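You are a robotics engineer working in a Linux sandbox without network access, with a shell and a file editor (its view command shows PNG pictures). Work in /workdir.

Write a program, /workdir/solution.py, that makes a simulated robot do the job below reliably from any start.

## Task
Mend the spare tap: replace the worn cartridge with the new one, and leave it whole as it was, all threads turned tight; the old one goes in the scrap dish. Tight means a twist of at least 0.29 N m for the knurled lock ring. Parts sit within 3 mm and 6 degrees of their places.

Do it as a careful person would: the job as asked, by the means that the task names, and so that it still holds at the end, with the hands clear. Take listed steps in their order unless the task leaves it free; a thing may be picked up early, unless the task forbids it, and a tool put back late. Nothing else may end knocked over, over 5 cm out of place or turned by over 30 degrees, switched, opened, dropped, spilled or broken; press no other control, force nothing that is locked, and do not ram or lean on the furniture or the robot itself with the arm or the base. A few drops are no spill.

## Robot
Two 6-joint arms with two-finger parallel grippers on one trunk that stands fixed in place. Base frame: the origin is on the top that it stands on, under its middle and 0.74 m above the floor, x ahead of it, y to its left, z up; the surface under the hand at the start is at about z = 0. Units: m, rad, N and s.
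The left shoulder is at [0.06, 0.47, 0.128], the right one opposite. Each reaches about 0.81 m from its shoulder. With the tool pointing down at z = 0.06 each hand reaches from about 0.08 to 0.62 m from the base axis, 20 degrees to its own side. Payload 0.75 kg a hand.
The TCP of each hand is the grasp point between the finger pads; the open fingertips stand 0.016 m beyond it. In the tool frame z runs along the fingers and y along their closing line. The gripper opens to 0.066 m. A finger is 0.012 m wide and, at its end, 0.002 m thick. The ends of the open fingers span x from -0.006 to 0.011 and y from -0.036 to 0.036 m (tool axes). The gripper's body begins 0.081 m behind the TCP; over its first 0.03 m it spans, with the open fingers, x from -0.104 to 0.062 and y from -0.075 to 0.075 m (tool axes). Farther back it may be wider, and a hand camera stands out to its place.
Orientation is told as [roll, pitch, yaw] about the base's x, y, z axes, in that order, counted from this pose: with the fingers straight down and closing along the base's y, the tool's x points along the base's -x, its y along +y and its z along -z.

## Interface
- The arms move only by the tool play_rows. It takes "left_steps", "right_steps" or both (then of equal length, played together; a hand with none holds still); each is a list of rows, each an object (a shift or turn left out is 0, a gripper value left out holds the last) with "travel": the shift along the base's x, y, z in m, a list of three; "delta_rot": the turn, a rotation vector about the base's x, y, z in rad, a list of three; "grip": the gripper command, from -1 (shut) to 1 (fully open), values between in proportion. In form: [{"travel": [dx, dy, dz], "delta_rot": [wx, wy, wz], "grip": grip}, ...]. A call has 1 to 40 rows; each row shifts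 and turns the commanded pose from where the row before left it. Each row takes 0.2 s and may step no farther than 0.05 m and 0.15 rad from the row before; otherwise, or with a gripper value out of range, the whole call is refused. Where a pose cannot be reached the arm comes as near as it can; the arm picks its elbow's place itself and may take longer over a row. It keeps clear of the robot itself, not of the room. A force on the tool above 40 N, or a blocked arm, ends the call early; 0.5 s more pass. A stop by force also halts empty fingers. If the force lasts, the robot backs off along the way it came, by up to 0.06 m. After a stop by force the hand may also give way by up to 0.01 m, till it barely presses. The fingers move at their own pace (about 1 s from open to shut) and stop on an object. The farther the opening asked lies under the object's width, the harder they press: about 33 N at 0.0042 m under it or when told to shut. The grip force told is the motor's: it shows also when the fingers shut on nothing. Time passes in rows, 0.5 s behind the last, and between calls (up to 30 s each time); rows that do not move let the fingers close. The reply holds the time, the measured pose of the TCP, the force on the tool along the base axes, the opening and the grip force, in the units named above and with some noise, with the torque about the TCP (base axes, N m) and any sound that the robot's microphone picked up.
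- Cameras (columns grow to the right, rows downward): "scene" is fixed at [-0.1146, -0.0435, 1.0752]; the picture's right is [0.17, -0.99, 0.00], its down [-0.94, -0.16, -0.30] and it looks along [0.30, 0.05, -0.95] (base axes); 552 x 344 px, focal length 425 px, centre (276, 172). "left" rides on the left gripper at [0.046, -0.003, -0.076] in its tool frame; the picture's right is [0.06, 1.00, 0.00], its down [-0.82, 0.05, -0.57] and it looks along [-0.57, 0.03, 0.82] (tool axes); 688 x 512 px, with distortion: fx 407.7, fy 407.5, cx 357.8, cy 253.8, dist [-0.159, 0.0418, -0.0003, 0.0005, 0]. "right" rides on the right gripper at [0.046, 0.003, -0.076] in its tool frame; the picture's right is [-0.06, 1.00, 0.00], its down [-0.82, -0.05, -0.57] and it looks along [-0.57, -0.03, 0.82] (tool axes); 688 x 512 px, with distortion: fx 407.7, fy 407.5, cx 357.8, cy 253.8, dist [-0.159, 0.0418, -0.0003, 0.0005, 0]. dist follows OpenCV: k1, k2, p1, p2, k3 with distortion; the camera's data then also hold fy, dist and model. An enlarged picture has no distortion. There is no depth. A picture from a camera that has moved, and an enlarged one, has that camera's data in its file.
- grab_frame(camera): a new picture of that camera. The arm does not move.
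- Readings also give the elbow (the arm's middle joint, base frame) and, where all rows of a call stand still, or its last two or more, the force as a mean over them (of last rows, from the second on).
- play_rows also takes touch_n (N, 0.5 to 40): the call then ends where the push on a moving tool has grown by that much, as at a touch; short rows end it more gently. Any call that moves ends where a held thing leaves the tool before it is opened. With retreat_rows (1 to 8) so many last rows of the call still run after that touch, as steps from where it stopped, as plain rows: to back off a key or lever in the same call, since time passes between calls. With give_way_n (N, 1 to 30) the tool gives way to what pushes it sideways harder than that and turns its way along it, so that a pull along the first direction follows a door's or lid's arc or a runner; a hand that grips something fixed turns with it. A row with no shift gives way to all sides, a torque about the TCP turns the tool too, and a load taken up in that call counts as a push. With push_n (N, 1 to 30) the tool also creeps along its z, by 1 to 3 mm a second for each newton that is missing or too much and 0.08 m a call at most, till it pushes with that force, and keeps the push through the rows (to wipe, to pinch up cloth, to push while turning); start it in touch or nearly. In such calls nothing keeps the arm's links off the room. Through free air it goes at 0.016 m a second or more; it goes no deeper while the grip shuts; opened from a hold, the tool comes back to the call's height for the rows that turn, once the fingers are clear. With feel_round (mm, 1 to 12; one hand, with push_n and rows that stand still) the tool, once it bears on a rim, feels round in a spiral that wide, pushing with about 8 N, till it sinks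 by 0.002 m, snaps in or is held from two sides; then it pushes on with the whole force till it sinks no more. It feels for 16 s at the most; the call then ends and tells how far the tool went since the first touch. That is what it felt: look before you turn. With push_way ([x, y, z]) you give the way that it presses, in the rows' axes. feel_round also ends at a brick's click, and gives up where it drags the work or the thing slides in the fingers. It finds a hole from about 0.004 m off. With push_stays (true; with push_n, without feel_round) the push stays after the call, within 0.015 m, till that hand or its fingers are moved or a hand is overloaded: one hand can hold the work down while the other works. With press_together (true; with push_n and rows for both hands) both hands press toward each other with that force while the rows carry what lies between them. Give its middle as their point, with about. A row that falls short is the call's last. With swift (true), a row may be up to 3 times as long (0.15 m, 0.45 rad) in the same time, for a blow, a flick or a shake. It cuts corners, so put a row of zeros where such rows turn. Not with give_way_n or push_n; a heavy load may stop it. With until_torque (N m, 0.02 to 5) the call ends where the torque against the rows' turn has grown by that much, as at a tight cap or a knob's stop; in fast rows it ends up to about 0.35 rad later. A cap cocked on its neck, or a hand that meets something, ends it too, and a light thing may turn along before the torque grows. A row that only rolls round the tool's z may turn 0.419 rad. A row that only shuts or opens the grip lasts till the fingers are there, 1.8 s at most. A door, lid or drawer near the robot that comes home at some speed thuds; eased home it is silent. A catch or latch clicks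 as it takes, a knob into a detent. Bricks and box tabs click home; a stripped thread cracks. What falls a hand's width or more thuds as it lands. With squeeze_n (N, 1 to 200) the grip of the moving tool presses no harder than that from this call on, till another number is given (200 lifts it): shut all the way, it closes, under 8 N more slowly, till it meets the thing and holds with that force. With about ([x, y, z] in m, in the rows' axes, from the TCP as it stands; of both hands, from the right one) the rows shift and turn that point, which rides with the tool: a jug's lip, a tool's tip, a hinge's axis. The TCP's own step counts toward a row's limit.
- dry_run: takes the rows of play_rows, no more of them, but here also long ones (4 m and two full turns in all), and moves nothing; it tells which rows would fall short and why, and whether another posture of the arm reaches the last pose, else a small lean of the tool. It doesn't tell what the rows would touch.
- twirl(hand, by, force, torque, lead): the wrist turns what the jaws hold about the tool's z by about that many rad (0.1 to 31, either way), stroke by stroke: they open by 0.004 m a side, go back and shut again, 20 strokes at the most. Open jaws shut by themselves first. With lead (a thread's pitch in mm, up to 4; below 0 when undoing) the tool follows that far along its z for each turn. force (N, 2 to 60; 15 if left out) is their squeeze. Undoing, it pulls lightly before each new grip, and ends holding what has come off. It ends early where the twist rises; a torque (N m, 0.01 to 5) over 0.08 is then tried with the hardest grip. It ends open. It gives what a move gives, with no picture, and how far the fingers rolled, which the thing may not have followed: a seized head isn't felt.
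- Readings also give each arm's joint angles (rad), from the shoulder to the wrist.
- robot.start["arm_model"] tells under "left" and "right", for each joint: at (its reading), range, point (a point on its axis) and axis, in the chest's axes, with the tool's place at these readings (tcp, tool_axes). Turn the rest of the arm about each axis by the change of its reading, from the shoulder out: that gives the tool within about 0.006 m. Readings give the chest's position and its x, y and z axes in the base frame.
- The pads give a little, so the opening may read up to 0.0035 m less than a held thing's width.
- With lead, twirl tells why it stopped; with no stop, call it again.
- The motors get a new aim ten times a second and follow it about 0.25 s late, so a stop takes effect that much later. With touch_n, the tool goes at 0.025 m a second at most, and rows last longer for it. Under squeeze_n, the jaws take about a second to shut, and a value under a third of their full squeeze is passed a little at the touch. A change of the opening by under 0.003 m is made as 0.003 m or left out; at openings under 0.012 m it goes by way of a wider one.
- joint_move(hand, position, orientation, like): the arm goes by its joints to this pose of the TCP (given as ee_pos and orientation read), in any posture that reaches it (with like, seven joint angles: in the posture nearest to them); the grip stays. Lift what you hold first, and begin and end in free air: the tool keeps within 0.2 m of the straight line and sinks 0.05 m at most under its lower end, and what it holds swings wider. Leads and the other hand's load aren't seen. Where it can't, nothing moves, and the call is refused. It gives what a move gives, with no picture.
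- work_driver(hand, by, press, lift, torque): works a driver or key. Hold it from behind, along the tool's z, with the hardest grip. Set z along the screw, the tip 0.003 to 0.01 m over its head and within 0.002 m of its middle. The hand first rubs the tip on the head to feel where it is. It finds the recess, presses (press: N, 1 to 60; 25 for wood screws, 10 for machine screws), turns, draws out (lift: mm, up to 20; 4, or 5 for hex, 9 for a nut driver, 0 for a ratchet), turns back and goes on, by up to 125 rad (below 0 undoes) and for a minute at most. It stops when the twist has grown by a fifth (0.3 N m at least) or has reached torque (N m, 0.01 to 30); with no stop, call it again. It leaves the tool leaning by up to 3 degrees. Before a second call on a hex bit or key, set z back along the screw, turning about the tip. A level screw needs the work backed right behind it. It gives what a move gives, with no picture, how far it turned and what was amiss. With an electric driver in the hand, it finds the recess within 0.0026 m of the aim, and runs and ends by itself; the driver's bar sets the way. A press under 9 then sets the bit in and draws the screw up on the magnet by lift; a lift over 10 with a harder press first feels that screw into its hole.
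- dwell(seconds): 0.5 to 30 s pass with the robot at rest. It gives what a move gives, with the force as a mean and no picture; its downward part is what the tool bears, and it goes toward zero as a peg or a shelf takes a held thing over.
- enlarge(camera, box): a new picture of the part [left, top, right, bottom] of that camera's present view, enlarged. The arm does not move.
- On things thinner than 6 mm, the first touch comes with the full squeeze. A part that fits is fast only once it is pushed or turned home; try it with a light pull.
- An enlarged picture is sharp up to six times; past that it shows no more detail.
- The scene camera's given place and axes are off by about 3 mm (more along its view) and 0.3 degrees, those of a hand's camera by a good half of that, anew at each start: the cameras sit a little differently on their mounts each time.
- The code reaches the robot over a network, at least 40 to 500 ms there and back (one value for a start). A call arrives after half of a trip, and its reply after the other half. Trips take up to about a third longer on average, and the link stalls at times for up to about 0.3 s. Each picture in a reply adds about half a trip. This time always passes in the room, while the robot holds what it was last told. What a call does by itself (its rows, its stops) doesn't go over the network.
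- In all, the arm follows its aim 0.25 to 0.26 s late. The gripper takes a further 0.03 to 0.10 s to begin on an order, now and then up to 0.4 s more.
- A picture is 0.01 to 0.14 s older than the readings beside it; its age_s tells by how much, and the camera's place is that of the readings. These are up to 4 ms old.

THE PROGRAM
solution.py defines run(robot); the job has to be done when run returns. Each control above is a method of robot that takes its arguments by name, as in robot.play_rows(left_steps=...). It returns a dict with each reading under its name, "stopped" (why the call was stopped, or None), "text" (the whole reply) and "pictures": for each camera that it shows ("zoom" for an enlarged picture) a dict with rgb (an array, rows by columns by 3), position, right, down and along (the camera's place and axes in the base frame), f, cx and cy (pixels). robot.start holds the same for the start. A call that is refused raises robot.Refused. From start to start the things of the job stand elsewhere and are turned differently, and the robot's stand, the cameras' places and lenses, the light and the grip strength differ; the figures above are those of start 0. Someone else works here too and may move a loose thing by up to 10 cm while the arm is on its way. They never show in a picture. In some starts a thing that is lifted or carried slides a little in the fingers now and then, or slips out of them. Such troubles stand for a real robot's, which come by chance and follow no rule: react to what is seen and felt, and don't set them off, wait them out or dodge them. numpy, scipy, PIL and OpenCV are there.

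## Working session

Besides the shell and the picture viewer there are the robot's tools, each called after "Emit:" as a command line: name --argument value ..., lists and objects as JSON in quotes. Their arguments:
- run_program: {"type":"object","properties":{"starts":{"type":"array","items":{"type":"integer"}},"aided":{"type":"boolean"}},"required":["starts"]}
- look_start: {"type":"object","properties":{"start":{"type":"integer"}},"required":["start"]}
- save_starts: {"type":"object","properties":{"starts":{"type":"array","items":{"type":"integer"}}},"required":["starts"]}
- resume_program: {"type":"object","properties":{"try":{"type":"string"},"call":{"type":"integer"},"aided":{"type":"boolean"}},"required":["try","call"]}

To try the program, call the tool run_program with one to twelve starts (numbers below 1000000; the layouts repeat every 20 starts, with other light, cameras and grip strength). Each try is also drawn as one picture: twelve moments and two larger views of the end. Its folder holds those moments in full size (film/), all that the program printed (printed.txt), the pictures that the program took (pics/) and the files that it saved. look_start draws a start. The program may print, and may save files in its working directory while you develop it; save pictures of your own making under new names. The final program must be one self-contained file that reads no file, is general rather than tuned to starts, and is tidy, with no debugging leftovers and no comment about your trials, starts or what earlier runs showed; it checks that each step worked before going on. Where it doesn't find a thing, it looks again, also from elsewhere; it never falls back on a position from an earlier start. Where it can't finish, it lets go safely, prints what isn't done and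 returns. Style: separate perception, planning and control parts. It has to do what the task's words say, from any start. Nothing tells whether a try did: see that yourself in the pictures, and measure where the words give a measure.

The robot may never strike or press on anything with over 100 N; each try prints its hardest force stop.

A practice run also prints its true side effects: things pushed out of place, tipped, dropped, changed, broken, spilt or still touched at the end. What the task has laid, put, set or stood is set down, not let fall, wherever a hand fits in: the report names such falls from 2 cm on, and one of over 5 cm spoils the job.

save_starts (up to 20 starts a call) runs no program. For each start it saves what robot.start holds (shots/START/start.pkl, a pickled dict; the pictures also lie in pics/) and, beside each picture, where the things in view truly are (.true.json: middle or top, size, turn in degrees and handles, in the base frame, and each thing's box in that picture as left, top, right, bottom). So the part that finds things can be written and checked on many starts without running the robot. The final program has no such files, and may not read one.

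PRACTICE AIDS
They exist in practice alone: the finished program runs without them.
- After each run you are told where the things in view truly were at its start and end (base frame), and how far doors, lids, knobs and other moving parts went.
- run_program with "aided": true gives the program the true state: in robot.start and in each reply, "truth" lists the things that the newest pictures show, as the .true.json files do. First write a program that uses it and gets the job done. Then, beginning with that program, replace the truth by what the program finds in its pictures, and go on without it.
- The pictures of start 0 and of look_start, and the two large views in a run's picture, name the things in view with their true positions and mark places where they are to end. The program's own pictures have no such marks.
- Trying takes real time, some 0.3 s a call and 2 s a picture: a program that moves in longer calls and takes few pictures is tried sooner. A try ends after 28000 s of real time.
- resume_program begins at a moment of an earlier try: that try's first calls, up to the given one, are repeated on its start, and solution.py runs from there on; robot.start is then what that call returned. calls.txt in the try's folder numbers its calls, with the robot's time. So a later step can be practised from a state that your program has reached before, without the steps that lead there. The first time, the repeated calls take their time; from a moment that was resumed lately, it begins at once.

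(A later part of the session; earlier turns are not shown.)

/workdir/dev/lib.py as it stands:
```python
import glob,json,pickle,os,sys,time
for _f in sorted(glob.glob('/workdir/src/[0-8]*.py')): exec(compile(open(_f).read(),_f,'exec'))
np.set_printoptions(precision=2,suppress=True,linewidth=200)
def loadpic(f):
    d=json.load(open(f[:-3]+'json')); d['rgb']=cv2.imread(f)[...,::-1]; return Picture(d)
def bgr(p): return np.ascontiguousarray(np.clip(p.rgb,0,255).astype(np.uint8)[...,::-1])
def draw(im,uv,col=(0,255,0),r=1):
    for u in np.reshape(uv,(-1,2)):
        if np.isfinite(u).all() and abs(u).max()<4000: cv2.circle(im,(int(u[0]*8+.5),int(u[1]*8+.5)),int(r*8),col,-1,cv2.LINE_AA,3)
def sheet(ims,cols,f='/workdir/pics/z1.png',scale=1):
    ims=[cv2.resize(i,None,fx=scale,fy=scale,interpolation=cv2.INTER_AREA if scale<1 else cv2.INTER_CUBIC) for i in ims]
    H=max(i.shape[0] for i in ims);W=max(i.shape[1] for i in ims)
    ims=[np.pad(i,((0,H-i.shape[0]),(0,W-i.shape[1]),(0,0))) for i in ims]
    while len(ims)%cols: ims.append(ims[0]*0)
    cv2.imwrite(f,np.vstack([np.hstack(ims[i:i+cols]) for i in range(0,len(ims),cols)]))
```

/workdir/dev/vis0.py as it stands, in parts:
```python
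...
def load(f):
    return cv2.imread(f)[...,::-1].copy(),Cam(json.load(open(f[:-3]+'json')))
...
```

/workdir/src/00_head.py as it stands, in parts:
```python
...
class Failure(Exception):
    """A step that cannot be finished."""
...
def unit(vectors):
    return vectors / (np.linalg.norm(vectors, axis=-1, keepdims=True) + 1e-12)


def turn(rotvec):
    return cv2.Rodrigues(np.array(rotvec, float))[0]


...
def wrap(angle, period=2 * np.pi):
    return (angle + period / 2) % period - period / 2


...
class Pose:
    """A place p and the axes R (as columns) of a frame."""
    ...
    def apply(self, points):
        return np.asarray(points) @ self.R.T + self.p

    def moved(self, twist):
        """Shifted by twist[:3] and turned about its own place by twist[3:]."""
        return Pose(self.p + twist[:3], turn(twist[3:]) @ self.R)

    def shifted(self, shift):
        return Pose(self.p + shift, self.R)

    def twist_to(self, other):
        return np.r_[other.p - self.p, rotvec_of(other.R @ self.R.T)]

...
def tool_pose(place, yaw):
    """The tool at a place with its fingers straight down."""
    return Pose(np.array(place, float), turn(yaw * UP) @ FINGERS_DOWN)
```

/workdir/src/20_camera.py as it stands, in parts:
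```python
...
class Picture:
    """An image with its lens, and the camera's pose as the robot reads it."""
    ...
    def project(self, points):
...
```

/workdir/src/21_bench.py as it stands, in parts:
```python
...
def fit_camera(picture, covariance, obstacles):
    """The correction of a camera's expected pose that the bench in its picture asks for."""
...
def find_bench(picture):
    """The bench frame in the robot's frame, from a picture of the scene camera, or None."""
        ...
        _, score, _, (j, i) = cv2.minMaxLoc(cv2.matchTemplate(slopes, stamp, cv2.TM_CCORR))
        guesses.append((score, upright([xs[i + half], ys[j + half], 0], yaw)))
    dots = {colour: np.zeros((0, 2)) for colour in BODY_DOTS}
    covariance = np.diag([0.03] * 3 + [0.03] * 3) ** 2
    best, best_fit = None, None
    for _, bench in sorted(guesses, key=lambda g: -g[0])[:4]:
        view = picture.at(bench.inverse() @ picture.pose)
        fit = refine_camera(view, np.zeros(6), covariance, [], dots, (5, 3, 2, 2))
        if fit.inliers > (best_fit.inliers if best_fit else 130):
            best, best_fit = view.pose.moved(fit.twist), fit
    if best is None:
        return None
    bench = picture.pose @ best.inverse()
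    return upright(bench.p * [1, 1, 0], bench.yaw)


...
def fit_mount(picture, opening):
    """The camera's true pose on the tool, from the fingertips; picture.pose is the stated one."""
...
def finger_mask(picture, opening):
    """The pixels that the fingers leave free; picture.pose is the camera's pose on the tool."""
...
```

View /workdir/pics/z1.png

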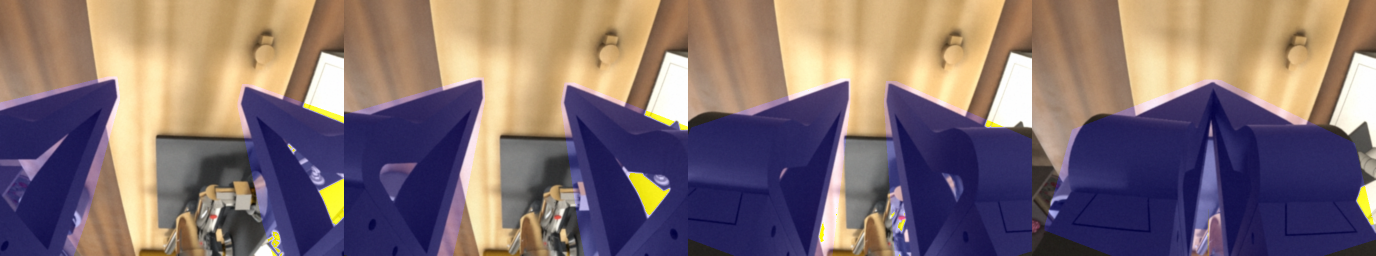

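```bash
cd /workdir/src && sed -i 's/else 130):/else 90):/' 21_bench.py && cat > 40_arm.py <<'E'
# =============================================================================
# Control
# =============================================================================

JOINTS = [0, 1, 3, 4, 5, 6]
STIFFNESS = np.array([150.0, 300.0, 300.0, 40.0, 70.0, 20.0])    # N m / rad


class Chain:
    """An arm's kinematics as the robot reckons them."""

    def __init__(self, start, side):
        model = start["arm_model"][side]
        chest = Pose(np.array(start["chest position"]), np.array(start["chest axes"], float).T)
        self.at = np.array(model["at"])[JOINTS]
        self.limits = np.array(model["range"])[JOINTS]
        self.points = chest.apply(np.array(model["point"])[JOINTS])
        self.axes = unit(np.array(model["axis"])[JOINTS] @ chest.R.T)
        u, _, vt = np.linalg.svd(np.array(model["tool_axes"]).T)
        self.tool = chest @ Pose(np.array(model["tcp"]), u @ vt)

    def forward(self, q):
        """The tool's pose and its Jacobian."""
        link, points, axes = Pose(np.zeros(3), np.eye(3)), [], []
        for point, axis, angle in zip(self.points, self.axes, q - self.at):
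            points.append(link.apply(point))
            axes.append(link.R @ axis)
            rotation = turn(axis * angle)
            link = link @ Pose(point - rotation @ point, rotation)
        pose = link @ self.tool
        return pose, np.hstack([np.cross(axes, pose.p - np.array(points)), axes]).T

    def inverse(self, goal, q):
        """The joint angles near q that reach goal, or None."""
        for _ in range(40):
            pose, jacobian = self.forward(q)
            error = pose.twist_to(goal)
            if abs(error).max() < 1e-6:
                inside = (q > self.limits[:, 0] + 0.03) & (q < self.limits[:, 1] - 0.03)
                return q if inside.all() else None
            step = np.linalg.solve(jacobian.T @ jacobian + 1e-7 * np.eye(6), jacobian.T @ error)
            q = q + step * min(1.0, 0.3 / abs(step).max())
        return None


def levers(q):
    """How far the upper arm and the forearm each reach out level."""
    return 0.3 * np.sin(q[1]) + 0.06 * np.cos(q[1]), 0.3 * np.sin(q[1] + q[2])


class Arm:
    """Moves one arm in the poses that it reads, making up for sag and friction joint by joint."""

    def __init__(self, link, side):
        self.link, self.side = link, side
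        self.chain = Chain(link.state, side)
        self.aim = self.pose
        self.bias = np.zeros(6)
        self.stopped = None

    def reading(self, name):
        return self.link.state[f"{self.side}_{name}"]

    @property
    def pose(self):
        axes = Rotation.from_euler("xyz", self.reading("orientation")).as_matrix() @ FINGERS_DOWN
        return Pose(np.array(self.reading("ee_pos")), axes)

    @property
    def q(self):
        """The joint angles, sharpened by the finer reading of the tool's place."""
        q = np.array(self.reading("joint angles"))[JOINTS]
        pose, jacobian = self.chain.forward(q)
        weights = np.array([5.0, 5.0, 5.0, 1.0, 1.0, 1.0])
        system = np.vstack([jacobian * weights[:, None], np.eye(6)])
        return q + np.linalg.lstsq(system, np.r_[pose.twist_to(self.pose) * weights, np.zeros(6)], rcond=None)[0]

    @property
    def opening(self):
        return self.reading("gripper_width")

    @property
    def force(self):
        return np.array(self.reading("wrist_force"))

    def lead(self, q, way):
        """How far the aim must lie beyond q for joints that move in the given ways (-1 to 1)."""
        upper, fore = levers(q)
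        sag = np.array([0, -0.062 * upper - 0.045 * fore, -0.028 * fore, 0, 0, 0])
        friction = np.array([0.002, 0.005 + 0.03 * (upper + fore), 0.0075, 0.003, 0.0043, 0.002])
        return sag + friction * way + self.bias

    def play(self, aims, **options):
        """Sends the motors through the given joint aims."""
        rows = []
        for q in aims:
            pose = self.chain.forward(q)[0]
            twist = self.aim.twist_to(pose)
            parts = int(max(np.linalg.norm(twist[:3]) / 0.049, np.linalg.norm(twist[3:]) / 0.149)) + 1
            rows += parts * [{"travel": list(twist[:3] / parts), "delta_rot": list(twist[3:] / parts)}]
            self.aim = pose
        for first in range(0, len(rows), 40):
            self.command("play_rows", **{f"{self.side}_steps": rows[first:first + 40]}, **options)
            if self.stopped:
                break

    def command(self, name, **arguments):
        reply = self.link.call(name, **arguments)
        self.stopped = reply["stopped"]
        if self.stopped:
            self.aim = self.pose
        return reply

    def joint_path(self, goals, speed):
        """Joint angles along straight lines through the goals, easing out at the end."""
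        start, q, path = self.pose, self.q, []
        for number, goal in enumerate(goals, 1):
            twist = start.twist_to(goal)
            rows = max(np.linalg.norm(twist[:3]) / speed, np.linalg.norm(twist[3:]) / 0.13, 1e-3)
            least = max(np.linalg.norm(twist[:3]) / (1.2 * MM), np.linalg.norm(twist[3:]) / 0.015, 1e-3)
            done = 0.0
            while done < 1:
                step = 1 / rows
                if number == len(goals):
                    step = min(step, max(0.55 * (1 - done), 1 / least))
                done = min(1.0, done + step)
                q = self.chain.inverse(start.moved(twist * done), q)
                if q is None:
                    raise Failure(f"the {self.side} arm cannot reach a pose")
                path.append(q)
            start = goal
        return path

    def move(self, goals, speed=0.035, free=True, push=None, **options):
        """Goes through the goals. In free air it learns its bias; push is a force to end with."""
        previous, way, aims = self.q, np.zeros(6), []
        path = self.joint_path(goals, speed)
        for q in path:
            change = q - previous
            going = way * change > 0
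            way = np.where(going, np.clip(way + change / 0.002, -1, 1), np.clip(change / 0.002, -1, 1))
            if not aims:
                aims.append(previous + self.lead(previous, way))
            aims.append(q + self.lead(q, way))
            previous = q
        if push is None:
            aims += [aims[-1], previous + self.lead(previous, 0)]
        else:
            strain = self.chain.forward(previous)[1][:3].T @ push / STIFFNESS
            steps = int(np.linalg.norm(push) / 4) + 1
            aims += [aims[-1] + strain * k / steps for k in range(1, steps + 1)] + [aims[-1] + strain]
        self.play(aims, **options)
        miss = previous - self.q
        if free and not self.stopped:
            self.bias += np.where(abs(miss) > 0.008, 0.8, 0.4) * miss * abs(way)
        return miss

    def relax(self):
        """Lets the arm stay where it is without pressing."""
        q = self.q
        self.play([q + self.lead(q, 0)])

    def grip(self, opening, squeeze=None):
        options = {} if squeeze is None else {"squeeze_n": squeeze}
        value = float(np.clip(2 * opening / FULL_OPENING - 1, -1, 1))
        self.command("play_rows", **{f"{self.side}_steps": [{"grip": value}]}, **options)


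class Link:
    """The calls to the robot, and its latest readings."""

    def __init__(self, robot):
        self.robot = robot
        self.state = {name: value for name, value in robot.start.items() if name != "pictures"}

    def call(self, name, **arguments):
        reply = getattr(self.robot, name)(**arguments)
        self.state.update({key: value for key, value in reply.items() if key != "pictures"})
        return reply

    def picture(self, camera):
        return Picture(self.call("grab_frame", camera=camera)["pictures"][camera])


E
cat > 30_calib.py <<'E'
class Calibration:
    """Where a tool truly is in the bench frame, from its joint readings.

    A Kalman filter over joint offsets, joint flex, the bench's place and a slowly
    wandering remainder; each picture of the bench updates it.
    """
    SPREAD = np.r_[[0.035] * 6, [0.03] * 3, [0.008] * 3, [0.006] * 3, [0.003] * 3]
    WANDER = np.r_[[0.012] * 3, [0.03] * 3]    # per metre of travel
    JITTER = np.r_[[0.0003] * 3, [0.001] * 3]

    def __init__(self, chain, bench):
        self.chain, self.to_bench = chain, bench.inverse()
        self.state = np.zeros(len(self.SPREAD))
        self.covariance = np.diag(self.SPREAD ** 2)
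        self.seen_from = None

    def true_pose(self, q, state=None):
        state = self.state if state is None else state
        upper, fore = levers(q)
        flex = np.array([0, state[6] * (upper + fore - 0.4), state[7] * (fore - 0.25), 0, state[8] * (upper - 0.1), 0])
        pose = self.to_bench @ self.chain.forward(q + state[:6] + flex)[0]
        return pose.shifted(pose.R @ state[15:18]).moved(state[9:15])

    def joints_for(self, goal, q):
        """The joint readings near q at which the tool truly is at goal, or None."""
        for _ in range(5):
            error = self.true_pose(q).twist_to(goal)
            turned = self.to_bench.R.T
            q = self.chain.inverse(self.chain.forward(q)[0].moved(np.r_[turned @ error[:3], turned @ error[3:]]), q)
            if q is None:
                break
        return q

    def expect(self, q, mount):
        """The camera's expected pose, its Jacobian by the state, and the state's covariance."""
        camera = self.true_pose(q) @ mount
        steps = 1e-5 * np.eye(len(self.state))
        jacobian = np.array([camera.twist_to(self.true_pose(q, self.state + s) @ mount) for s in steps]).T / 1e-5
        way = 0.0 if self.seen_from is None else np.linalg.norm(camera.p - self.seen_from)
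        covariance = self.covariance.copy()
        covariance[9:15, 9:15] += np.diag((self.WANDER * min(way, 0.15)) ** 2 + self.JITTER ** 2)
        return camera, jacobian, covariance

    def update(self, picture, q, mount, obstacles):
        """Fits the picture to the bench and learns from it; tells whether it fitted."""
        camera, jacobian, covariance = self.expect(q, mount)
        spread = jacobian @ covariance @ jacobian.T
        fit = fit_camera(picture.at(camera), spread, obstacles)
        if fit.inliers < 25 or fit.share < 0.5:
            return False
        gain = covariance @ jacobian.T @ np.linalg.inv(spread)
        after = np.linalg.inv(np.linalg.inv(spread) + fit.information)
        self.covariance = covariance - gain @ (spread - after) @ gain.T
        self.state = self.state + gain @ fit.twist
        left = (self.true_pose(q) @ mount).twist_to(camera.moved(fit.twist))
        self.state[9:15] += np.linalg.solve(jacobian[:, 9:15], left)
        self.seen_from = camera.p
        self.last_fit = fit
        return True


E
cat > 41_hand.py <<'E'
class Hand:
    """An arm with its camera, worked in true poses of the bench frame."""

    def __init__(self, link, side, bench):
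        self.link, self.side = link, side
        self.arm = Arm(link, side)
        self.calibration = Calibration(self.arm.chain, bench)
        self.mount = None
        self.correction = np.zeros(6)

    @property
    def q(self):
        return self.arm.q + self.correction

    @property
    def pose(self):
        return self.calibration.true_pose(self.q)

    def as_read(self, goals):
        q, start, poses = self.arm.q, self.pose, []
        for goal in goals:
            turning = wrap(goal.yaw - start.yaw)
            for share in (0.5, 1.0) if abs(turning) > 1 else (1.0,):
                q = self.calibration.joints_for(start.moved(start.twist_to(goal) * share), q)
                if q is None:
                    raise Failure(f"the {self.side} arm cannot reach a pose")
            poses.append(self.arm.chain.forward(q)[0])
            start = goal
        return poses

    def move(self, *goals, **options):
        self.correction = np.zeros(6)
        return self.arm.move(self.as_read(goals), **options)

    def settle(self, goal, within=0.5 * MM, tries=4):
        """Goes to goal through free air and corrects till the tool is there."""
        for _ in range(tries):
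            error = self.pose.twist_to(goal)
            if np.linalg.norm(error[:3] * [1, 1, 0.5]) < within and np.linalg.norm(error[3:]) < 25 * within:
                return
            self.move(goal)

    def look(self, obstacles):
        """Takes a picture, brings the calibration up to date, and gives the picture at its true pose."""
        picture = self.link.picture(self.side)
        if self.mount is None:
            self.stated_mount = self.arm.pose.inverse() @ picture.pose
            self.mount = fit_mount(picture.at(self.stated_mount), self.arm.opening)
        mount = self.mount or self.stated_mount
        picture.mask = finger_mask(picture.at(mount), self.arm.opening)
        q = self.arm.chain.inverse(picture.pose @ self.stated_mount.inverse(), self.arm.q)
        if q is not None:
            self.correction = q - self.arm.q
        self.fitted = self.calibration.update(picture, self.q, mount, obstacles)
        return picture.at(self.pose @ mount)


E
cd ../dev; cat > harness.py <<'E'
# ---- development only
import pickle, os
np.set_printoptions(precision=2,suppress=True,linewidth=200)
class Spy:
    def __init__(s,robot,n0=0):
        s.robot=robot; s.start=robot.start; s.log=[]; s.n=n0; s.truth={}; s.pics=0
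        for t in robot.start.get('truth',[]): s.truth[t['name']]=t
    def __getattr__(s,name):
        f=getattr(s.robot,name)
        if name=='Refused': return f
        def g(**kw):
            r=f(**kw); s.n+=1
            d={k:v for k,v in r.items() if k!='pictures'}
            d['pictures']={c:{k:v for k,v in p.items() if k!='rgb'} for c,p in r.get('pictures',{}).items()}
            s.log.append((s.n,name,kw,d))
            for t in r.get('truth',[]): s.truth[t['name']]=t
            if r.get('stopped'): print('  !',s.n,name,r['stopped'][:200])
            if 'sound' in r['text'] or 'heard' in r['text']: print('  ~',s.n,[l for l in r['text'].split('\n') if 'sound' in l or 'heard' in l])
            return r
        return g
def P(pose): return f"{pose.p*1000} yaw {np.degrees(pose.yaw):.1f} tilt {np.degrees(pose.R[:2,2])}"
def show(h,tag=''):
    a=h.arm; print(SPY.n,tag,P(h.pose),'F',a.force.round(0),'T',np.array(a.reading('ft_torque')),'w %.1f'%(a.opening*1000),a.reading('finger_force'))
def tr(*names):
    for n in names:
        for k,t in SPY.truth.items():
            if n in k and 'centre' in t: print('   truth',k,(np.array(t['centre'])-ORIGIN)*1000,np.array(t['size'])*1000,'yaw',t['yaw'],'tilt',t['tilt'],np.array(t['foot_top_z'])*1000)
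def keep(pic,name):
    pickle.dump((np.clip(pic.rgb,0,255).astype(np.uint8),pic.pose.p,pic.pose.R,pic.focal,pic.centre,pic.dist,pic.mask,dict(SPY.truth)),open(f'k_{SPY.n:04d}_{name}.pkl','wb'))
class _Pk(pickle.Pickler):
    def persistent_id(s,o):
        if isinstance(o,Spy): return 'spy'
        if isinstance(o,type) and globals().get(o.__name__) is o and o.__module__==Pose.__module__: return 'c:'+o.__name__
class _Un(pickle.Unpickler):
    def persistent_load(s,i): return SPY if i=='spy' else globals()[i[2:]]
def checkpoint(obj,name):
    with open(f'cp_{name}.pkl','wb') as f: _Pk(f).dump((SPY.n,obj,ORIGIN,SPY.truth))
    print('CHECKPOINT',name,'call',SPY.n)
def restore(path):
    global ORIGIN
    SPY.n,obj,ORIGIN,SPY.truth=_Un(open(path,'rb')).load(); return obj
def run(robot):
    global SPY,ORIGIN
    SPY=Spy(robot); ORIGIN=np.zeros(3)
    if 'tap stand' in SPY.truth: ORIGIN=(np.array(SPY.truth['tap stand']['centre'])+[-0.008,0.027,0])*[1,1,0]
    try: main(SPY)
    finally: pickle.dump(SPY.log,open('log.pkl','wb'))
E
cat > mk.sh <<'E'
#!/bin/bash
cd /workdir; cat src/[0-8]*.py dev/harness.py dev/$1 > solution.py
E
chmod +x mk.sh; cat >> lib.py <<'E'
def loadk(f):
    rgb,p,R,foc,c,d,m,t=pickle.load(open(f,'rb'));pic=Picture.__new__(Picture)
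    pic.rgb=rgb.astype(np.float32);pic.size=np.array(rgb.shape[1::-1]);pic.pose=Pose(p,R);pic.focal=foc;pic.centre=c;pic.dist=d;pic.mask=m;pic.truth=t;return pic
E
cat > e4.py <<'E'
STACK=[(mm(0,0,110),mm(0,0,160),32*MM),(mm(0,0,172),mm(-88,0,180),15*MM),(mm(45,-185,20),mm(45,-185,70),24*MM)]
def main(robot):
    link=Link(robot); bench=find_bench(Picture(robot.start['pictures']['scene'])); print(P(bench))
    h=Hand(link,'left',bench); a=h.arm
    r=link.call('joint_move',hand='left',position=[0.22,0.25,0.28],orientation=[0,0,-1.0]); print([l for l in r['text'].split('\n') if 'right' not in l and 'chest' not in l])
    a.aim=tool_pose([0.22,0.25,0.28],-1.0)
    def look():
        pre=h.pose; pic=h.look(STACK); d=pre.twist_to(h.pose); f=h.calibration.last_fit
        print('  look',h.fitted,f.inliers,round(f.share,2),'innov',d[:3]*1000,np.degrees(d[3:]),'corr',h.correction*1000); return pic
    for p,y in (((0,120,240),-90),((0,0,240),-90),((0,0,215),-45),((0,0,215),0),((0,0,215),60),((0,0,215),-90),((0,0,215),-160),((0,0,215),-90),((-50,200,200),-90),((-50,200,70),-90),((45,285,70),-90),((45,215,70),-90),((0,180,230),-90),((0,0,215),-90)):
        g=tool_pose(mm(*p),np.radians(y))
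        for k in range(3):
            m=h.move(g); e=h.pose.twist_to(g); print(SPY.n,p if k==0 else '   ',y,'miss',(m*1000).round(0),'err',(e[:3]*1000).round(1),np.degrees(e[3:]).round(1))
        look()
    print('mount',h.mount.p*1000,'state',h.calibration.state*1000,'bias',a.bias*1000)
E
./mk.sh e4.py
```

```text
(no output)
```

Emit:
run_program --starts '[12]'

```text
start 12: the program ran to its end; ended at 114 s after 57 calls; force stops 0; side effects: none; picture: runs/006_start12/film.png
truly, at the start (base frame, m): new cartridge middle [0.268, -0.155, 0.047], turned -60.0 degrees; cover dome middle [0.223, 0.03, 0.129], turned -90.0 degrees; tap handle middle [0.19, 0.03, 0.168], turned -90.0 degrees; scrap dish inside top [0.168, -0.245, 0.013], turned -90.0 degrees; tap stand middle [0.231, 0.003, 0.065], turned -90.0 degrees; tap leaflet middle [0.427, 0.045, 0.133], turned -90.0 degrees; tap parts board middle [0.208, 0.03, 0.01], turned -90.0 degrees; scrap dish middle [0.168, -0.245, 0.022], turned -90.0 degrees; yellow t-shirt middle [0.369, -0.507, 0.037], its own corners (two of the hem, then the upper outer ends) [[0.373, -0.586, 0.006], [0.365, -0.514, 0.006], [0.467, -0.458, 0.006], [0.292, -0.562, 0.006]], the middle of its top edge [0.392, -0.423, 0.01], 21% lying open; washing basket middle [0.378, -0.51, 0.04], turned 0.0 degrees; filter leaflet middle [0.667, 0.03, 0.133], turned -90.0 degrees
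truly, at the end (base frame, m): new cartridge middle [0.268, -0.155, 0.047], turned -60.0 degrees; cover dome middle [0.223, 0.03, 0.129], turned -90.0 degrees; tap handle middle [0.19, 0.03, 0.168], turned -90.0 degrees; scrap dish inside top [0.168, -0.245, 0.013], turned -90.0 degrees; tap stand middle [0.231, 0.003, 0.065], turned -90.0 degrees; tap parts board middle [0.208, 0.03, 0.01], turned -90.0 degrees; tap leaflet middle [0.427, 0.045, 0.133], turned -90.0 degrees; scrap dish middle [0.168, -0.245, 0.022], turned -90.0 degrees; yellow t-shirt middle [0.369, -0.507, 0.037], its own corners (two of the hem, then the upper outer ends) [[0.373, -0.586, 0.006], [0.365, -0.514, 0.006], [0.467, -0.458, 0.006], [0.292, -0.562, 0.006]], the middle of its top edge [0.392, -0.423, 0.01], 21% lying open; washing basket middle [0.378, -0.51, 0.04], turned 0.0 degrees
. -0. -1.  1. -1.] err [-0.1  0.2  0.3] [ 0.  -0.1 -0.1]
  look True 90 0.79 innov [ 0.2   0.4  -0.27] [ 0.02 -0.15 -0.04] corr [ 0.99 -0.84  1.44 -1.94 -1.37  0.37]
34 (-50, 200, 200) -90 miss [-3. -2.  8.  1. -1. -7.] err [-0.1  1.7 -1.8] [ 0.2  0.1 -0.2]
35     -90 miss [-2. -0. -1.  1.  3. -0.] err [0.2 0.7 0.2] [0.1 0.1 0.1]
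36     -90 miss [ 3. -0. -1.  1.  0.  5.] err [-0.8 -0.5  0.2] [-0.   0.   0.1]
  look True 167 0.92 innov [0.46 0.59 0.08] [ 0.02 -0.01 -0.12] corr [ 0.81  0.09 -0.62 -0.59 -0.05  1.19]
38 (-50, 200, 70) -90 miss [-1. -4.  5.  2. -2. -2.] err [-0.5  1.  -0.1] [-0.1  0.1  0. ]
39     -90 miss [ 3. -3.  2. -2. -1.  3.] err [-0.6  0.2  0.3] [-0.1 -0.1 -0. ]
40     -90 miss [ 1.  3. -4.  0.  2.  1.] err [-0.1 -0.9  0.2] [ 0.1  0.  -0. ]
  look True 94 1.0 innov [-1.11  1.53  0.29] [-0.06 -0.05 -0.05] corr [ 0.52  0.38 -1.02 -0.44 -0.06  0.92]
42 (45, 285, 70) -90 miss [10. -2. -5.  1. 11.  8.] err [-1.9 -1.9  1.8] [ 0.1  0.2 -0.1]
43     -90 miss [-4. -2.  0.  2. -3. -7.] err [1.  0.2 0.6] [-0.3 -0.2 -0.1]
44     -90 miss [-4. -1.  0. -1. -4. -4.] err [1.4 0.5 0.3] [-0.1 -0.2 -0. ]
  look True 95 0.95 innov [ 0.11 -1.75 -1.72] [ 0.02 -0.33  0.07] corr [ 0.26 -0.37 -1.11 -0.67  0.95  0.35]
46 (45, 215, 70) -90 miss [-2.  3.  2. -1. -4.  2.] err [ 0.6  0.4 -1.2] [ 0.  -0.   0.2]
47     -90 miss [-1.  3. -1.  1. -2.  3.] err [ 0.5 -0.5 -0.5] [-0.1  0.   0.2]
48     -90 miss [ 2.  3. -1. -2.  1.  5.] err [-0.1 -0.1 -0.5] [0.2 0.  0.1]
  look True 79 0.9 innov [ 0.43 -0.39 -0.07] [-0.08  0.05 -0.03] corr [-0.17 -0.52  0.06 -0.15 -0.64 -0.16]
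50 (0, 180, 230) -90 miss [ 1. -1. -5.  3.  2. -4.] err [-0.3 -0.8  1.8] [-0.3  0.  -0.2]
51     -90 miss [ 1. -1.  0.  0.  3. -1.] err [-0.7  0.6  0.3] [ 0.1  0.1 -0.1]
52     -90 miss [-3. -1.  0.  0. -4. -4.] err [ 0.9 -0.2  0.3] [-0.3 -0.1 -0.1]
  look True 167 0.87 innov [-0.32  1.32  2.14] [-0.16 -0.14  0.02] corr [ 1.17 -1.09  0.5  -1.04 -1.62  0.38]
54 (0, 0, 215) -90 miss [-2.  1. -0. -0. -2. -2.] err [ 1.  -0.1 -0.7] [-0. -0.  0.]
55     -90 miss [-2.  1.  0. -1.  2. -2.] err [ 0.9  0.6 -0.7] [0.2 0.  0. ]
56     -90 miss [-0.  2.  1. -1. -0.  0.] err [ 0.2 -0.  -1. ] [0.1 0.  0. ]
  look True 95 0.83 innov [ 0.53 -0.06  0.15] [-0.01 -0.03  0.07] corr [-0.16 -1.3   2.56 -0.26 -2.12  0.34]
mount [ 46.16  -1.89 -74.99] state [-13.31  -0.05  -3.04  62.89  17.57  54.57  -3.66 -10.8  -13.86   6.24   4.35   0.88  -1.34   2.04   2.36   1.41  -0.75  -0.35] bias [ 1.33  2.66 -3.57  1.82  2.45  1.8 ]
```

```bash
cd /workdir; head -48 runs/006_start12/printed.txt
```

```text
[222.47  29.06   0.  ] yaw -0.2 tilt [0. 0.]
['t: 2.9', 'left_ee_pos: [0.2224, 0.2472, 0.2738]', 'left_orientation: [-0.002, 0.026, -0.995]', 'left_wrist_force: [5.0, -8.5, 6.6]', 'left_ft_torque: [0.29, 0.1, 0.05]', 'left_gripper_width: 0.0659', 'left_finger_force: 0.0', 'left_joint angles: [0.941, -0.25, 0.0, 1.686, 0.0, 1.731, -0.056]', 'left_elbow: [0.05, 0.483, 0.433]']
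2 (0, 120, 240) -90 miss [-1. -1.  0.  1. -3. -2.] err [ 0.2 -0.4  0.2] [-0.2 -0.  -0.1]
3     -90 miss [-0. -0.  1.  1.  2. -1.] err [-0.3  0.5 -0.1] [ 0.1  0.1 -0. ]
4     -90 miss [-1.  0.  1.  1. -0. -1.] err [-0.   0.1 -0.2] [-0.   0.1 -0. ]
  look True 162 0.78 innov [-1.07  4.92  2.78] [-0.97  4.11  3.85] corr [ 0.69 -0.19  0.27 -0.48 -0.34  1.01]
6 (0, 0, 240) -90 miss [ 1.  1.  7.  0. -5.  1.] err [-0.2 -0.1 -2.5] [0.2 0.1 0. ]
7     -90 miss [ 0.  1. -0. -1.  4.  1.] err [-0.1  0.6 -0.4] [0.3 0.  0.1]
8     -90 miss [-0.  1. -0. -1.  2.  1.] err [ 0.1  0.4 -0.3] [0.2 0.  0.1]
  look True 105 0.85 innov [-4.47 -0.47 -0.81] [-0.27 -0.3   0.18] corr [ 0.25  0.45 -0.71 -0.62 -0.14  0.69]
10 (0, 0, 215) -45 miss [-1. -1.  1. -3.  2.  3.] err [ 0.6  0.8 -0. ] [ 0.2 -0.1  0.2]
11     -45 miss [-1. -0. -0.  3.  0. -3.] err [-0.1 -0.   0.1] [-0.1  0.1 -0.1]
12     -45 miss [-1. -0.  1.  3. -1. -3.] err [-0.1 -0.1 -0.2] [-0.1  0.1 -0.1]
  look True 99 0.98 innov [-0.11 -1.65  0.76] [-0.01 -0.26 -0.06] corr [-0.15 -2.27  2.43 -0.7  -1.55  0.1 ]
14 (0, 0, 215) 0 miss [ 2. -1. -1. -4.  1.  2.] err [ 0.  -0.   0.7] [ 0.  -0.2  0. ]
15     0 miss [ 0. -1. -1.  2. -3.  2.] err [-0.2 -0.8  0.5] [-0.3  0.   0.1]
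16     0 miss [ 0. -1.  1. -0. -3.  2.] err [ 0.  -0.4 -0.1] [-0.1 -0.1  0.1]
  look True 43 0.93 innov [-1.12  0.86  0.16] [ 0.02 -0.18 -0.02] corr [ 1.42 -2.96  3.71 -1.63 -1.02  1.78]
18 (0, 0, 215) 60 miss [-0. -0. -0. -1.  2. -0.] err [0.  0.4 0.1] [0.1 0.  0. ]
19     60 miss [ 0. -1.  2. -1. -5. -0.] err [ 0.3 -0.6 -0.2] [-0.2 -0.1 -0. ]
20     60 miss [ 0. -0.  2. -0. -5. -0.] err [ 0.2 -0.6 -0.5] [-0.2 -0.1 -0. ]
  look True 94 0.92 innov [-1.75  0.1   0.48] [ 0.07 -0.04 -0.  ] corr [ 2.27 -2.43  2.5  -0.85  0.26  2.02]
22 (0, 0, 215) -90 miss [-1.  3. -4.  1.  3. -3.] err [ 0.3 -0.1 -0.2] [ 0.1  0.1 -0.1]
23     -90 miss [-1.  3. -4.  0.  0. -2.] err [ 0.6 -0.6 -0.2] [-0.   0.  -0.1]
24     -90 miss [-1.  2. -2.  1.  2. -2.] err [ 0.5  0.1 -0.5] [ 0.1  0.1 -0.1]
  look True 94 0.83 innov [0.21 0.65 0.21] [-0.05  0.04  0.04] corr [-0.47 -1.09  1.58  0.31 -1.76  0.05]
26 (0, 0, 215) -160 miss [-1. -2.  0.  1. -1. -0.] err [0.1 0.  0.8] [-0.2  0.   0. ]
27     -160 miss [-1.  2. -0. -1.  2. -0.] err [ 0.4  0.4 -0.9] [0.2 0.  0. ]
28     -160 miss [-1. -4.  1.  1.  0.  1.] err [0.  0.6 1.6] [-0.2  0.   0.1]
  look True 79 0.81 innov [-0.38 -1.33  0.44] [-0.01  0.13  0.11] corr [ 1.3   0.47 -1.06 -0.31  0.32  1.85]
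30 (0, 0, 215) -90 miss [ 1.  6. -8.  1.  5.  4.] err [-0.5 -1.  -0.4] [0.1 0.1 0.1]
31     -90 miss [-1. -1. -1.  1.  1.  2.] err [0.  0.2 0.6] [-0.   0.   0.2]
32     -90 miss [ 1. -0. -0. -1.  1. -1.] err [-0.1  0.2  0.3] [ 0.  -0.1 -0.1]
  look True 90 0.79 innov [ 0.2   0.4  -0.27] [ 0.02 -0.15 -0.04] corr [ 0.99 -0.84  1.44 -1.94 -1.37  0.37]
34 (-50, 200, 200) -90 miss [-3. -2.  8.  1. -1. -7.] err [-0.1  1.7 -1.8] [ 0.2  0.1 -0.2]
35     -90 miss [-2. -0. -1.  1.  3. -0.] err [0.2 0.7 0.2] [0.1 0.1 0.1]
36     -90 miss [ 3. -0. -1.  1.  0.  5.] err [-0.8 -0.5  0.2] [-0.   0.   0.1]
  look True 167 0.92 innov [0.46 0.59 0.08] [ 0.02 -0.01 -0.12] corr [ 0.81  0.09 -0.62 -0.59 -0.05  1.19]
38 (-50, 200, 70) -90 miss [-1. -4.  5.  2. -2. -2.] err [-0.5  1.  -0.1] [-0.1  0.1  0. ]
39     -90 miss [ 3. -3.  2. -2. -1.  3.] err [-0.6  0.2  0.3] [-0.1 -0.1 -0. ]
40     -90 miss [ 1.  3. -4.  0.  2.  1.] err [-0.1 -0.9  0.2] [ 0.1  0.  -0. ]
  look True 94 1.0 innov [-1.11  1.53  0.29] [-0.06 -0.05 -0.05] corr [ 0.52  0.38 -1.02 -0.44 -0.06  0.92]
42 (45, 285, 70) -90 miss [10. -2. -5.  1. 11.  8.] err [-1.9 -1.9  1.8] [ 0.1  0.2 -0.1]
43     -90 miss [-4. -2.  0.  2. -3. -7.] err [1.  0.2 0.6] [-0.3 -0.2 -0.1]
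44     -90 miss [-4. -1.  0. -1. -4. -4.] err [1.4 0.5 0.3] [-0.1 -0.2 -0. ]
  look True 95 0.95 innov [ 0.11 -1.75 -1.72] [ 0.02 -0.33  0.07] corr [ 0.26 -0.37 -1.11 -0.67  0.95  0.35]
46 (45, 215, 70) -90 miss [-2.  3.  2. -1. -4.  2.] err [ 0.6  0.4 -1.2] [ 0.  -0.   0.2]
47     -90 miss [-1.  3. -1.  1. -2.  3.] err [ 0.5 -0.5 -0.5] [-0.1  0.   0.2]
```

```bash
cd /workdir/dev; cat > ex.py <<'E'
STACK=[(mm(0,0,110),mm(0,0,160),32*MM),(mm(0,0,172),mm(-88,0,180),15*MM),(mm(45,-185,20),mm(45,-185,70),24*MM)]
D=np.radians
def T(x,y,z,yaw): return tool_pose(mm(x,y,z),D(yaw))
def side(g,name,z=0.15,half=0.05):
    pic=g.link.picture('right').at(g.pose@g.mount); u=pic.project(np.array([0,0,z])); w=half*408/np.linalg.norm(pic.pose.p-[0,0,z])
    v=float(np.clip(u[1],w,511-w))
    r=g.link.call('enlarge',camera='right',box=[int(u[0]-w*1.34),int(v-w),int(u[0]+w*1.34),int(v+w)])
    z=Picture(r['pictures']['zoom']); z.rgb=r['pictures']['zoom']['rgb']; keep(z.at(pic.pose),'s_'+name)
def look(h,name,obs=STACK):
    pre=h.pose; pic=h.look(obs); d=pre.twist_to(h.pose); f=h.calibration.last_fit
    print('  look',name,h.fitted,f.inliers,round(f.share,2),'innov',d[:3]*1000,np.degrees(d[3:])); keep(pic,name); return pic
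def setup(robot):
    link=Link(robot); bench=find_bench(Picture(robot.start['pictures']['scene']))
    h=Hand(link,'left',bench); g=Hand(link,'right',bench)
    for a,s in ((h.arm,1),(g.arm,-1)):
        link.call('joint_move',hand=a.side,position=[0.22,0.25*s,0.28],orientation=[0,0,-1.0*s]); a.aim=tool_pose([0.22,0.25*s,0.28],-1.0*s)
    g.move(T(0,-150,230,90)); look(g,'g')
    p=T(0,-150,190,90); g.move(Pose(p.p,turn([D(45),0,0])@p.R)); look(g,'g')
    h.move(T(0,120,240,-90)); look(h,'h')
    return h,g
E
cat ex.py - > e5.py <<'E'
def main(robot):
    h,g=setup(robot); side(g,'0')
    h.move(T(0,0,215,-20)); look(h,'hover'); checkpoint((h,g),'a')
    h.settle(T(0,0,205,-20)); h.move(T(0,0,174,-20),speed=0.01); h.settle(T(0,0,174,-20)); show(h,'down'); look(h,'open')
    h.arm.grip(0); show(h,'shut'); side(g,'shut'); look(h,'shut'); tr('handle')
    for f in (0,5,10,15,20,25):
        z0=h.pose.p[2]
        h.move(T(0,0,z0*1000+2,-20),free=False,push=UP*f); show(h,f'pull {f}')
        if h.pose.p[2]>0.180: break
    side(g,'pulled'); look(h,'pulled'); tr('handle')
    h.move(T(0,0,225,-20),speed=0.01); show(h,'up'); side(g,'up',0.18); look(h,'up'); tr('handle','dome','cartr')
    checkpoint((h,g),'b')
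E
./mk.sh e5.py; cat > v.py <<'E'
from lib import *
run=sorted(glob.glob('/workdir/runs/'+sys.argv[1]+'*'))[0]; pats=sys.argv[4:] or ['']
fs=sorted({f for p in pats for f in glob.glob(run+f'/k_*{p}*.pkl')}); ims=[]
for f in fs:
    im=bgr(loadk(f)); cv2.putText(im,os.path.basename(f)[2:-4],(5,25),0,0.8,(0,255,0),2); ims.append(im)
sheet(ims,int(sys.argv[2]),scale=float(sys.argv[3]))
E
```

```text
(no output)
```

Emit:
run_program --starts '[12]' --aided true

```text
start 12: the program ran to its end; ended at 59 s after 35 calls; force stops 0; side effects: mx lever is still touched; picture: runs/007_start12/film.png
truly, at the start (base frame, m): new cartridge middle [0.268, -0.155, 0.047], turned -60.0 degrees; cover dome middle [0.223, 0.03, 0.129], turned -90.0 degrees; tap handle middle [0.19, 0.03, 0.168], turned -90.0 degrees; scrap dish inside top [0.168, -0.245, 0.013], turned -90.0 degrees; tap stand middle [0.231, 0.003, 0.065], turned -90.0 degrees; tap leaflet middle [0.427, 0.045, 0.133], turned -90.0 degrees; tap parts board middle [0.208, 0.03, 0.01], turned -90.0 degrees; scrap dish middle [0.168, -0.245, 0.022], turned -90.0 degrees; yellow t-shirt middle [0.369, -0.507, 0.037], its own corners (two of the hem, then the upper outer ends) [[0.373, -0.586, 0.006], [0.365, -0.514, 0.006], [0.467, -0.458, 0.006], [0.292, -0.562, 0.006]], the middle of its top edge [0.392, -0.423, 0.01], 21% lying open; washing basket middle [0.378, -0.51, 0.04], turned 0.0 degrees; filter leaflet middle [0.667, 0.03, 0.133], turned -90.0 degrees
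truly, at the end (base frame, m): new cartridge middle [0.268, -0.155, 0.047], turned -60.0 degrees; cover dome middle [0.223, 0.03, 0.129], turned -90.0 degrees; tap handle middle [0.19, 0.031, 0.218], turned -90.0 degrees; worn cartridge middle [0.223, 0.03, 0.128], turned -90.0 degrees; scrap dish inside top [0.168, -0.245, 0.013], turned -90.0 degrees; tap stand middle [0.231, 0.003, 0.065], turned -90.0 degrees; tap parts board middle [0.208, 0.03, 0.01], turned -90.0 degrees; scrap dish middle [0.168, -0.245, 0.022], turned -90.0 degrees; tap leaflet middle [0.427, 0.045, 0.133], turned -90.0 degrees; yellow t-shirt middle [0.369, -0.507, 0.037], its own corners (two of the hem, then the upper outer ends) [[0.373, -0.586, 0.006], [0.365, -0.514, 0.006], [0.467, -0.458, 0.006], [0.292, -0.562, 0.006]], the middle of its top edge [0.392, -0.423, 0.01], 21% lying open
  look g True 186 0.94 innov [ 0.19 -5.49  1.2 ] [-0.33  0.28  1.21]
  look g True 107 0.86 innov [ 0.88 -0.46 -0.79] [ 0.06  0.04 -0.11]
  look h True 160 0.77 innov [-0.81  4.86  2.91] [-0.96  4.19  3.8 ]
  look hover True 64 0.89 innov [-5.82 -2.49 -0.29] [-0.22 -0.6   0.01]
CHECKPOINT a call 12
20 down [ -0.32   0.43 174.23] yaw -19.9 tilt [-0.15  0.08] F [ 2. -6.  2.] T [0.21 0.15 0.02] w 65.9 0.0
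  look open True 41 1.02 innov [ 0.25  0.35 -0.33] [-0.02 -0.06 -0.09]
  ~ 22 ['heard: pop']
22 shut [ -0.25   0.25 173.39] yaw -20.0 tilt [-0.06 -0.11] F [  4. -12.   6.] T [0.3  0.18 0.04] w 43.2 32.7
  look shut True 30 0.88 innov [-0.12  0.09  0.22] [ 0.   -0.06  0.  ]
   truth tap handle [-33.   0. 168.] [ 44. 111.  31.] yaw -90.0 tilt 0 [152. 183.]
26 pull 0 [ -0.46  -0.04 175.39] yaw -20.0 tilt [ 0.01 -0.03] F [ 2. -6. -2.] T [ 0.06  0.03 -0.01] w 43.2 32.9
27 pull 5 [ -0.41  -0.27 179.33] yaw -20.0 tilt [ 0.02 -0.13] F [-4. 12. -7.] T [-0.38 -0.01 -0.03] w 43.2 32.5
28 pull 10 [  0.13  -0.73 183.89] yaw -20.0 tilt [ 0.1  -0.23] F [-4.  6. -6.] T [ 0.1  -0.07  0.03] w 43.2 32.7
  look pulled True 33 0.85 innov [-0.09  0.54  0.44] [-0.12  0.03 -0.06]
   truth tap handle [-33.   0. 178.] [ 44. 111.  31.] yaw -90.0 tilt 0 [162. 194.]
32 up [  0.03   0.45 223.93] yaw -20.2 tilt [-0.18  0.4 ] F [-1.  0. -2.] T [ 0.14 -0.06  0.05] w 43.2 32.7
  look up True 48 0.74 innov [0.21 0.47 0.27] [-0.08  0.07  0.07]
   truth tap handle [-33.   1. 218.] [ 44. 111.  31.] yaw -90.0 tilt 0 [202. 234.]
   truth cover dome [  0.   0. 129.] [57. 57. 40.] yaw -90.0 tilt 0 [109. 149.]
   truth new cartridge [  45. -185.   47.] [41. 35. 75.] yaw -60.0 tilt 0 [ 9. 84.]
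   truth worn cartridge [  0.   0. 128.] [41. 35. 75.] yaw -90.0 tilt 0 [ 91. 166.]
CHECKPOINT b call 35
```

```bash
cd /workdir/dev; python3 v.py 007 3 0.75 s_ shut up
```

```text
(no output)
```

View /workdir/pics/z1.png

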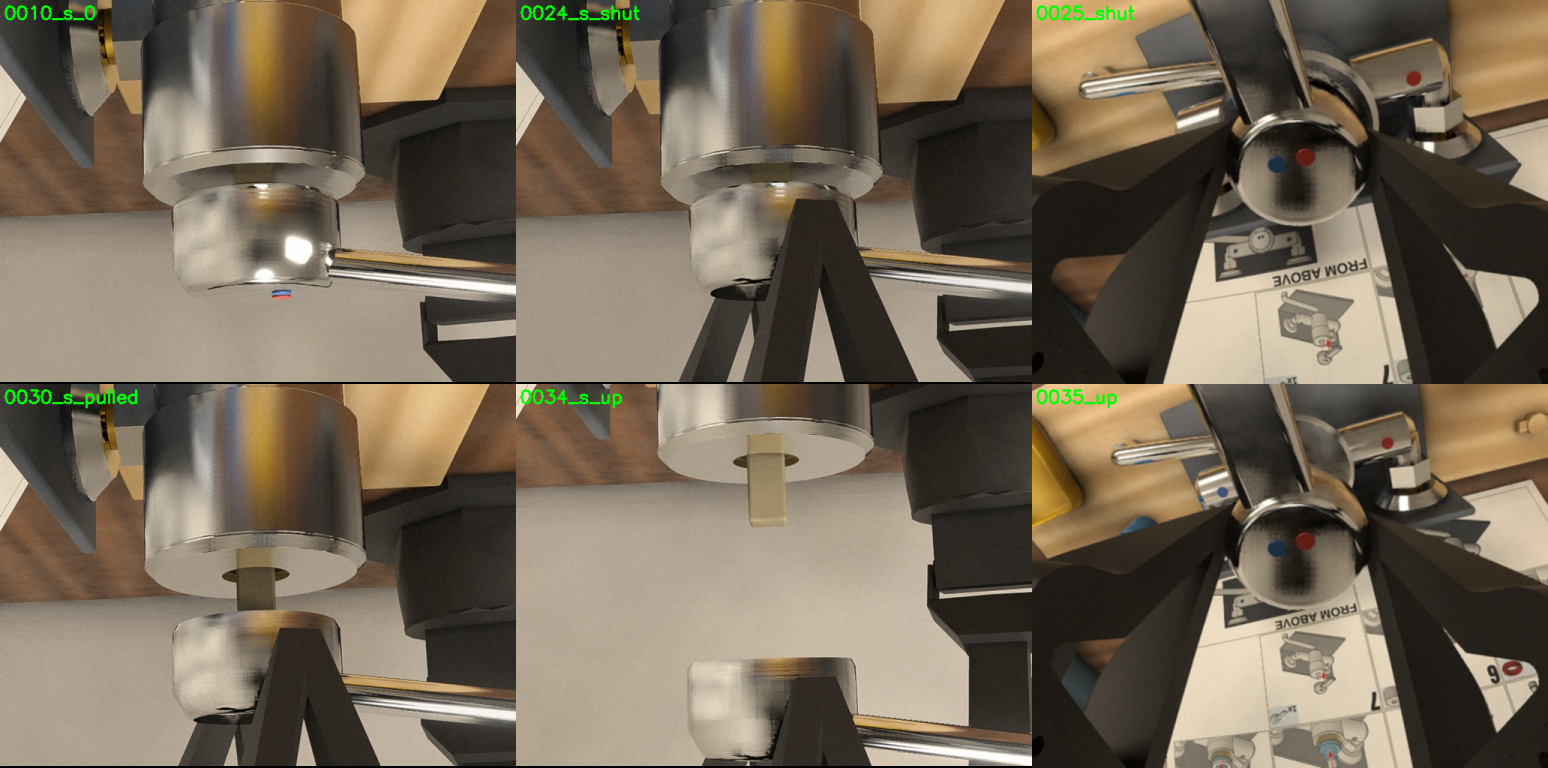

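```bash
cd /workdir/dev; cat ex.py - > e6.py <<'E'
def main(robot):
    h,g=restore('/workdir/runs/007_start12/cp_b.pkl')
    h.move(T(-10,160,215,-20),T(-10,160,60,-20)); look(h,'park')
    h.settle(T(-10,160,36,-20)); show(h,'low')
    h.move(T(-10,160,28.5,-20),speed=0.004,free=False); show(h,'down')
    h.arm.relax(); show(h,'relax'); h.arm.grip(0.06); h.move(T(-10,160,70,-20),speed=0.015);h.arm.grip(0.066); look(h,'parked'); tr('handle')
    h.move(T(-10,160,200,-60),T(0,0,200,-90)); look(h,'hover'); h.settle(T(0,0,172,-90)); look(h,'hover'); h.settle(T(0,0,170,-90))
    h.move(T(0,0,145,-90),speed=0.008); h.settle(T(0,0,145,-90)); show(h,'down')
    checkpoint((h,g),'c')
    h.arm.grip(0); show(h,'shut'); side(g,'shut',0.135); look(h,'shut'); tr('dome')
    for f in (0,5,10,15):
        z0=h.pose.p[2]
        h.move(T(0,0,z0*1000+2,-90),free=False,push=UP*f); show(h,f'pull {f}')
        if h.pose.p[2]>0.151: break
    side(g,'pulled',0.135); look(h,'pulled'); tr('dome')
    if h.pose.p[2]>0.151:
        h.move(T(0,0,212,-90),speed=0.01); show(h,'up'); side(g,'up',0.15); look(h,'up'); tr('')
        checkpoint((h,g),'d')
E
./mk.sh e6.py
```

```text
(no output)
```

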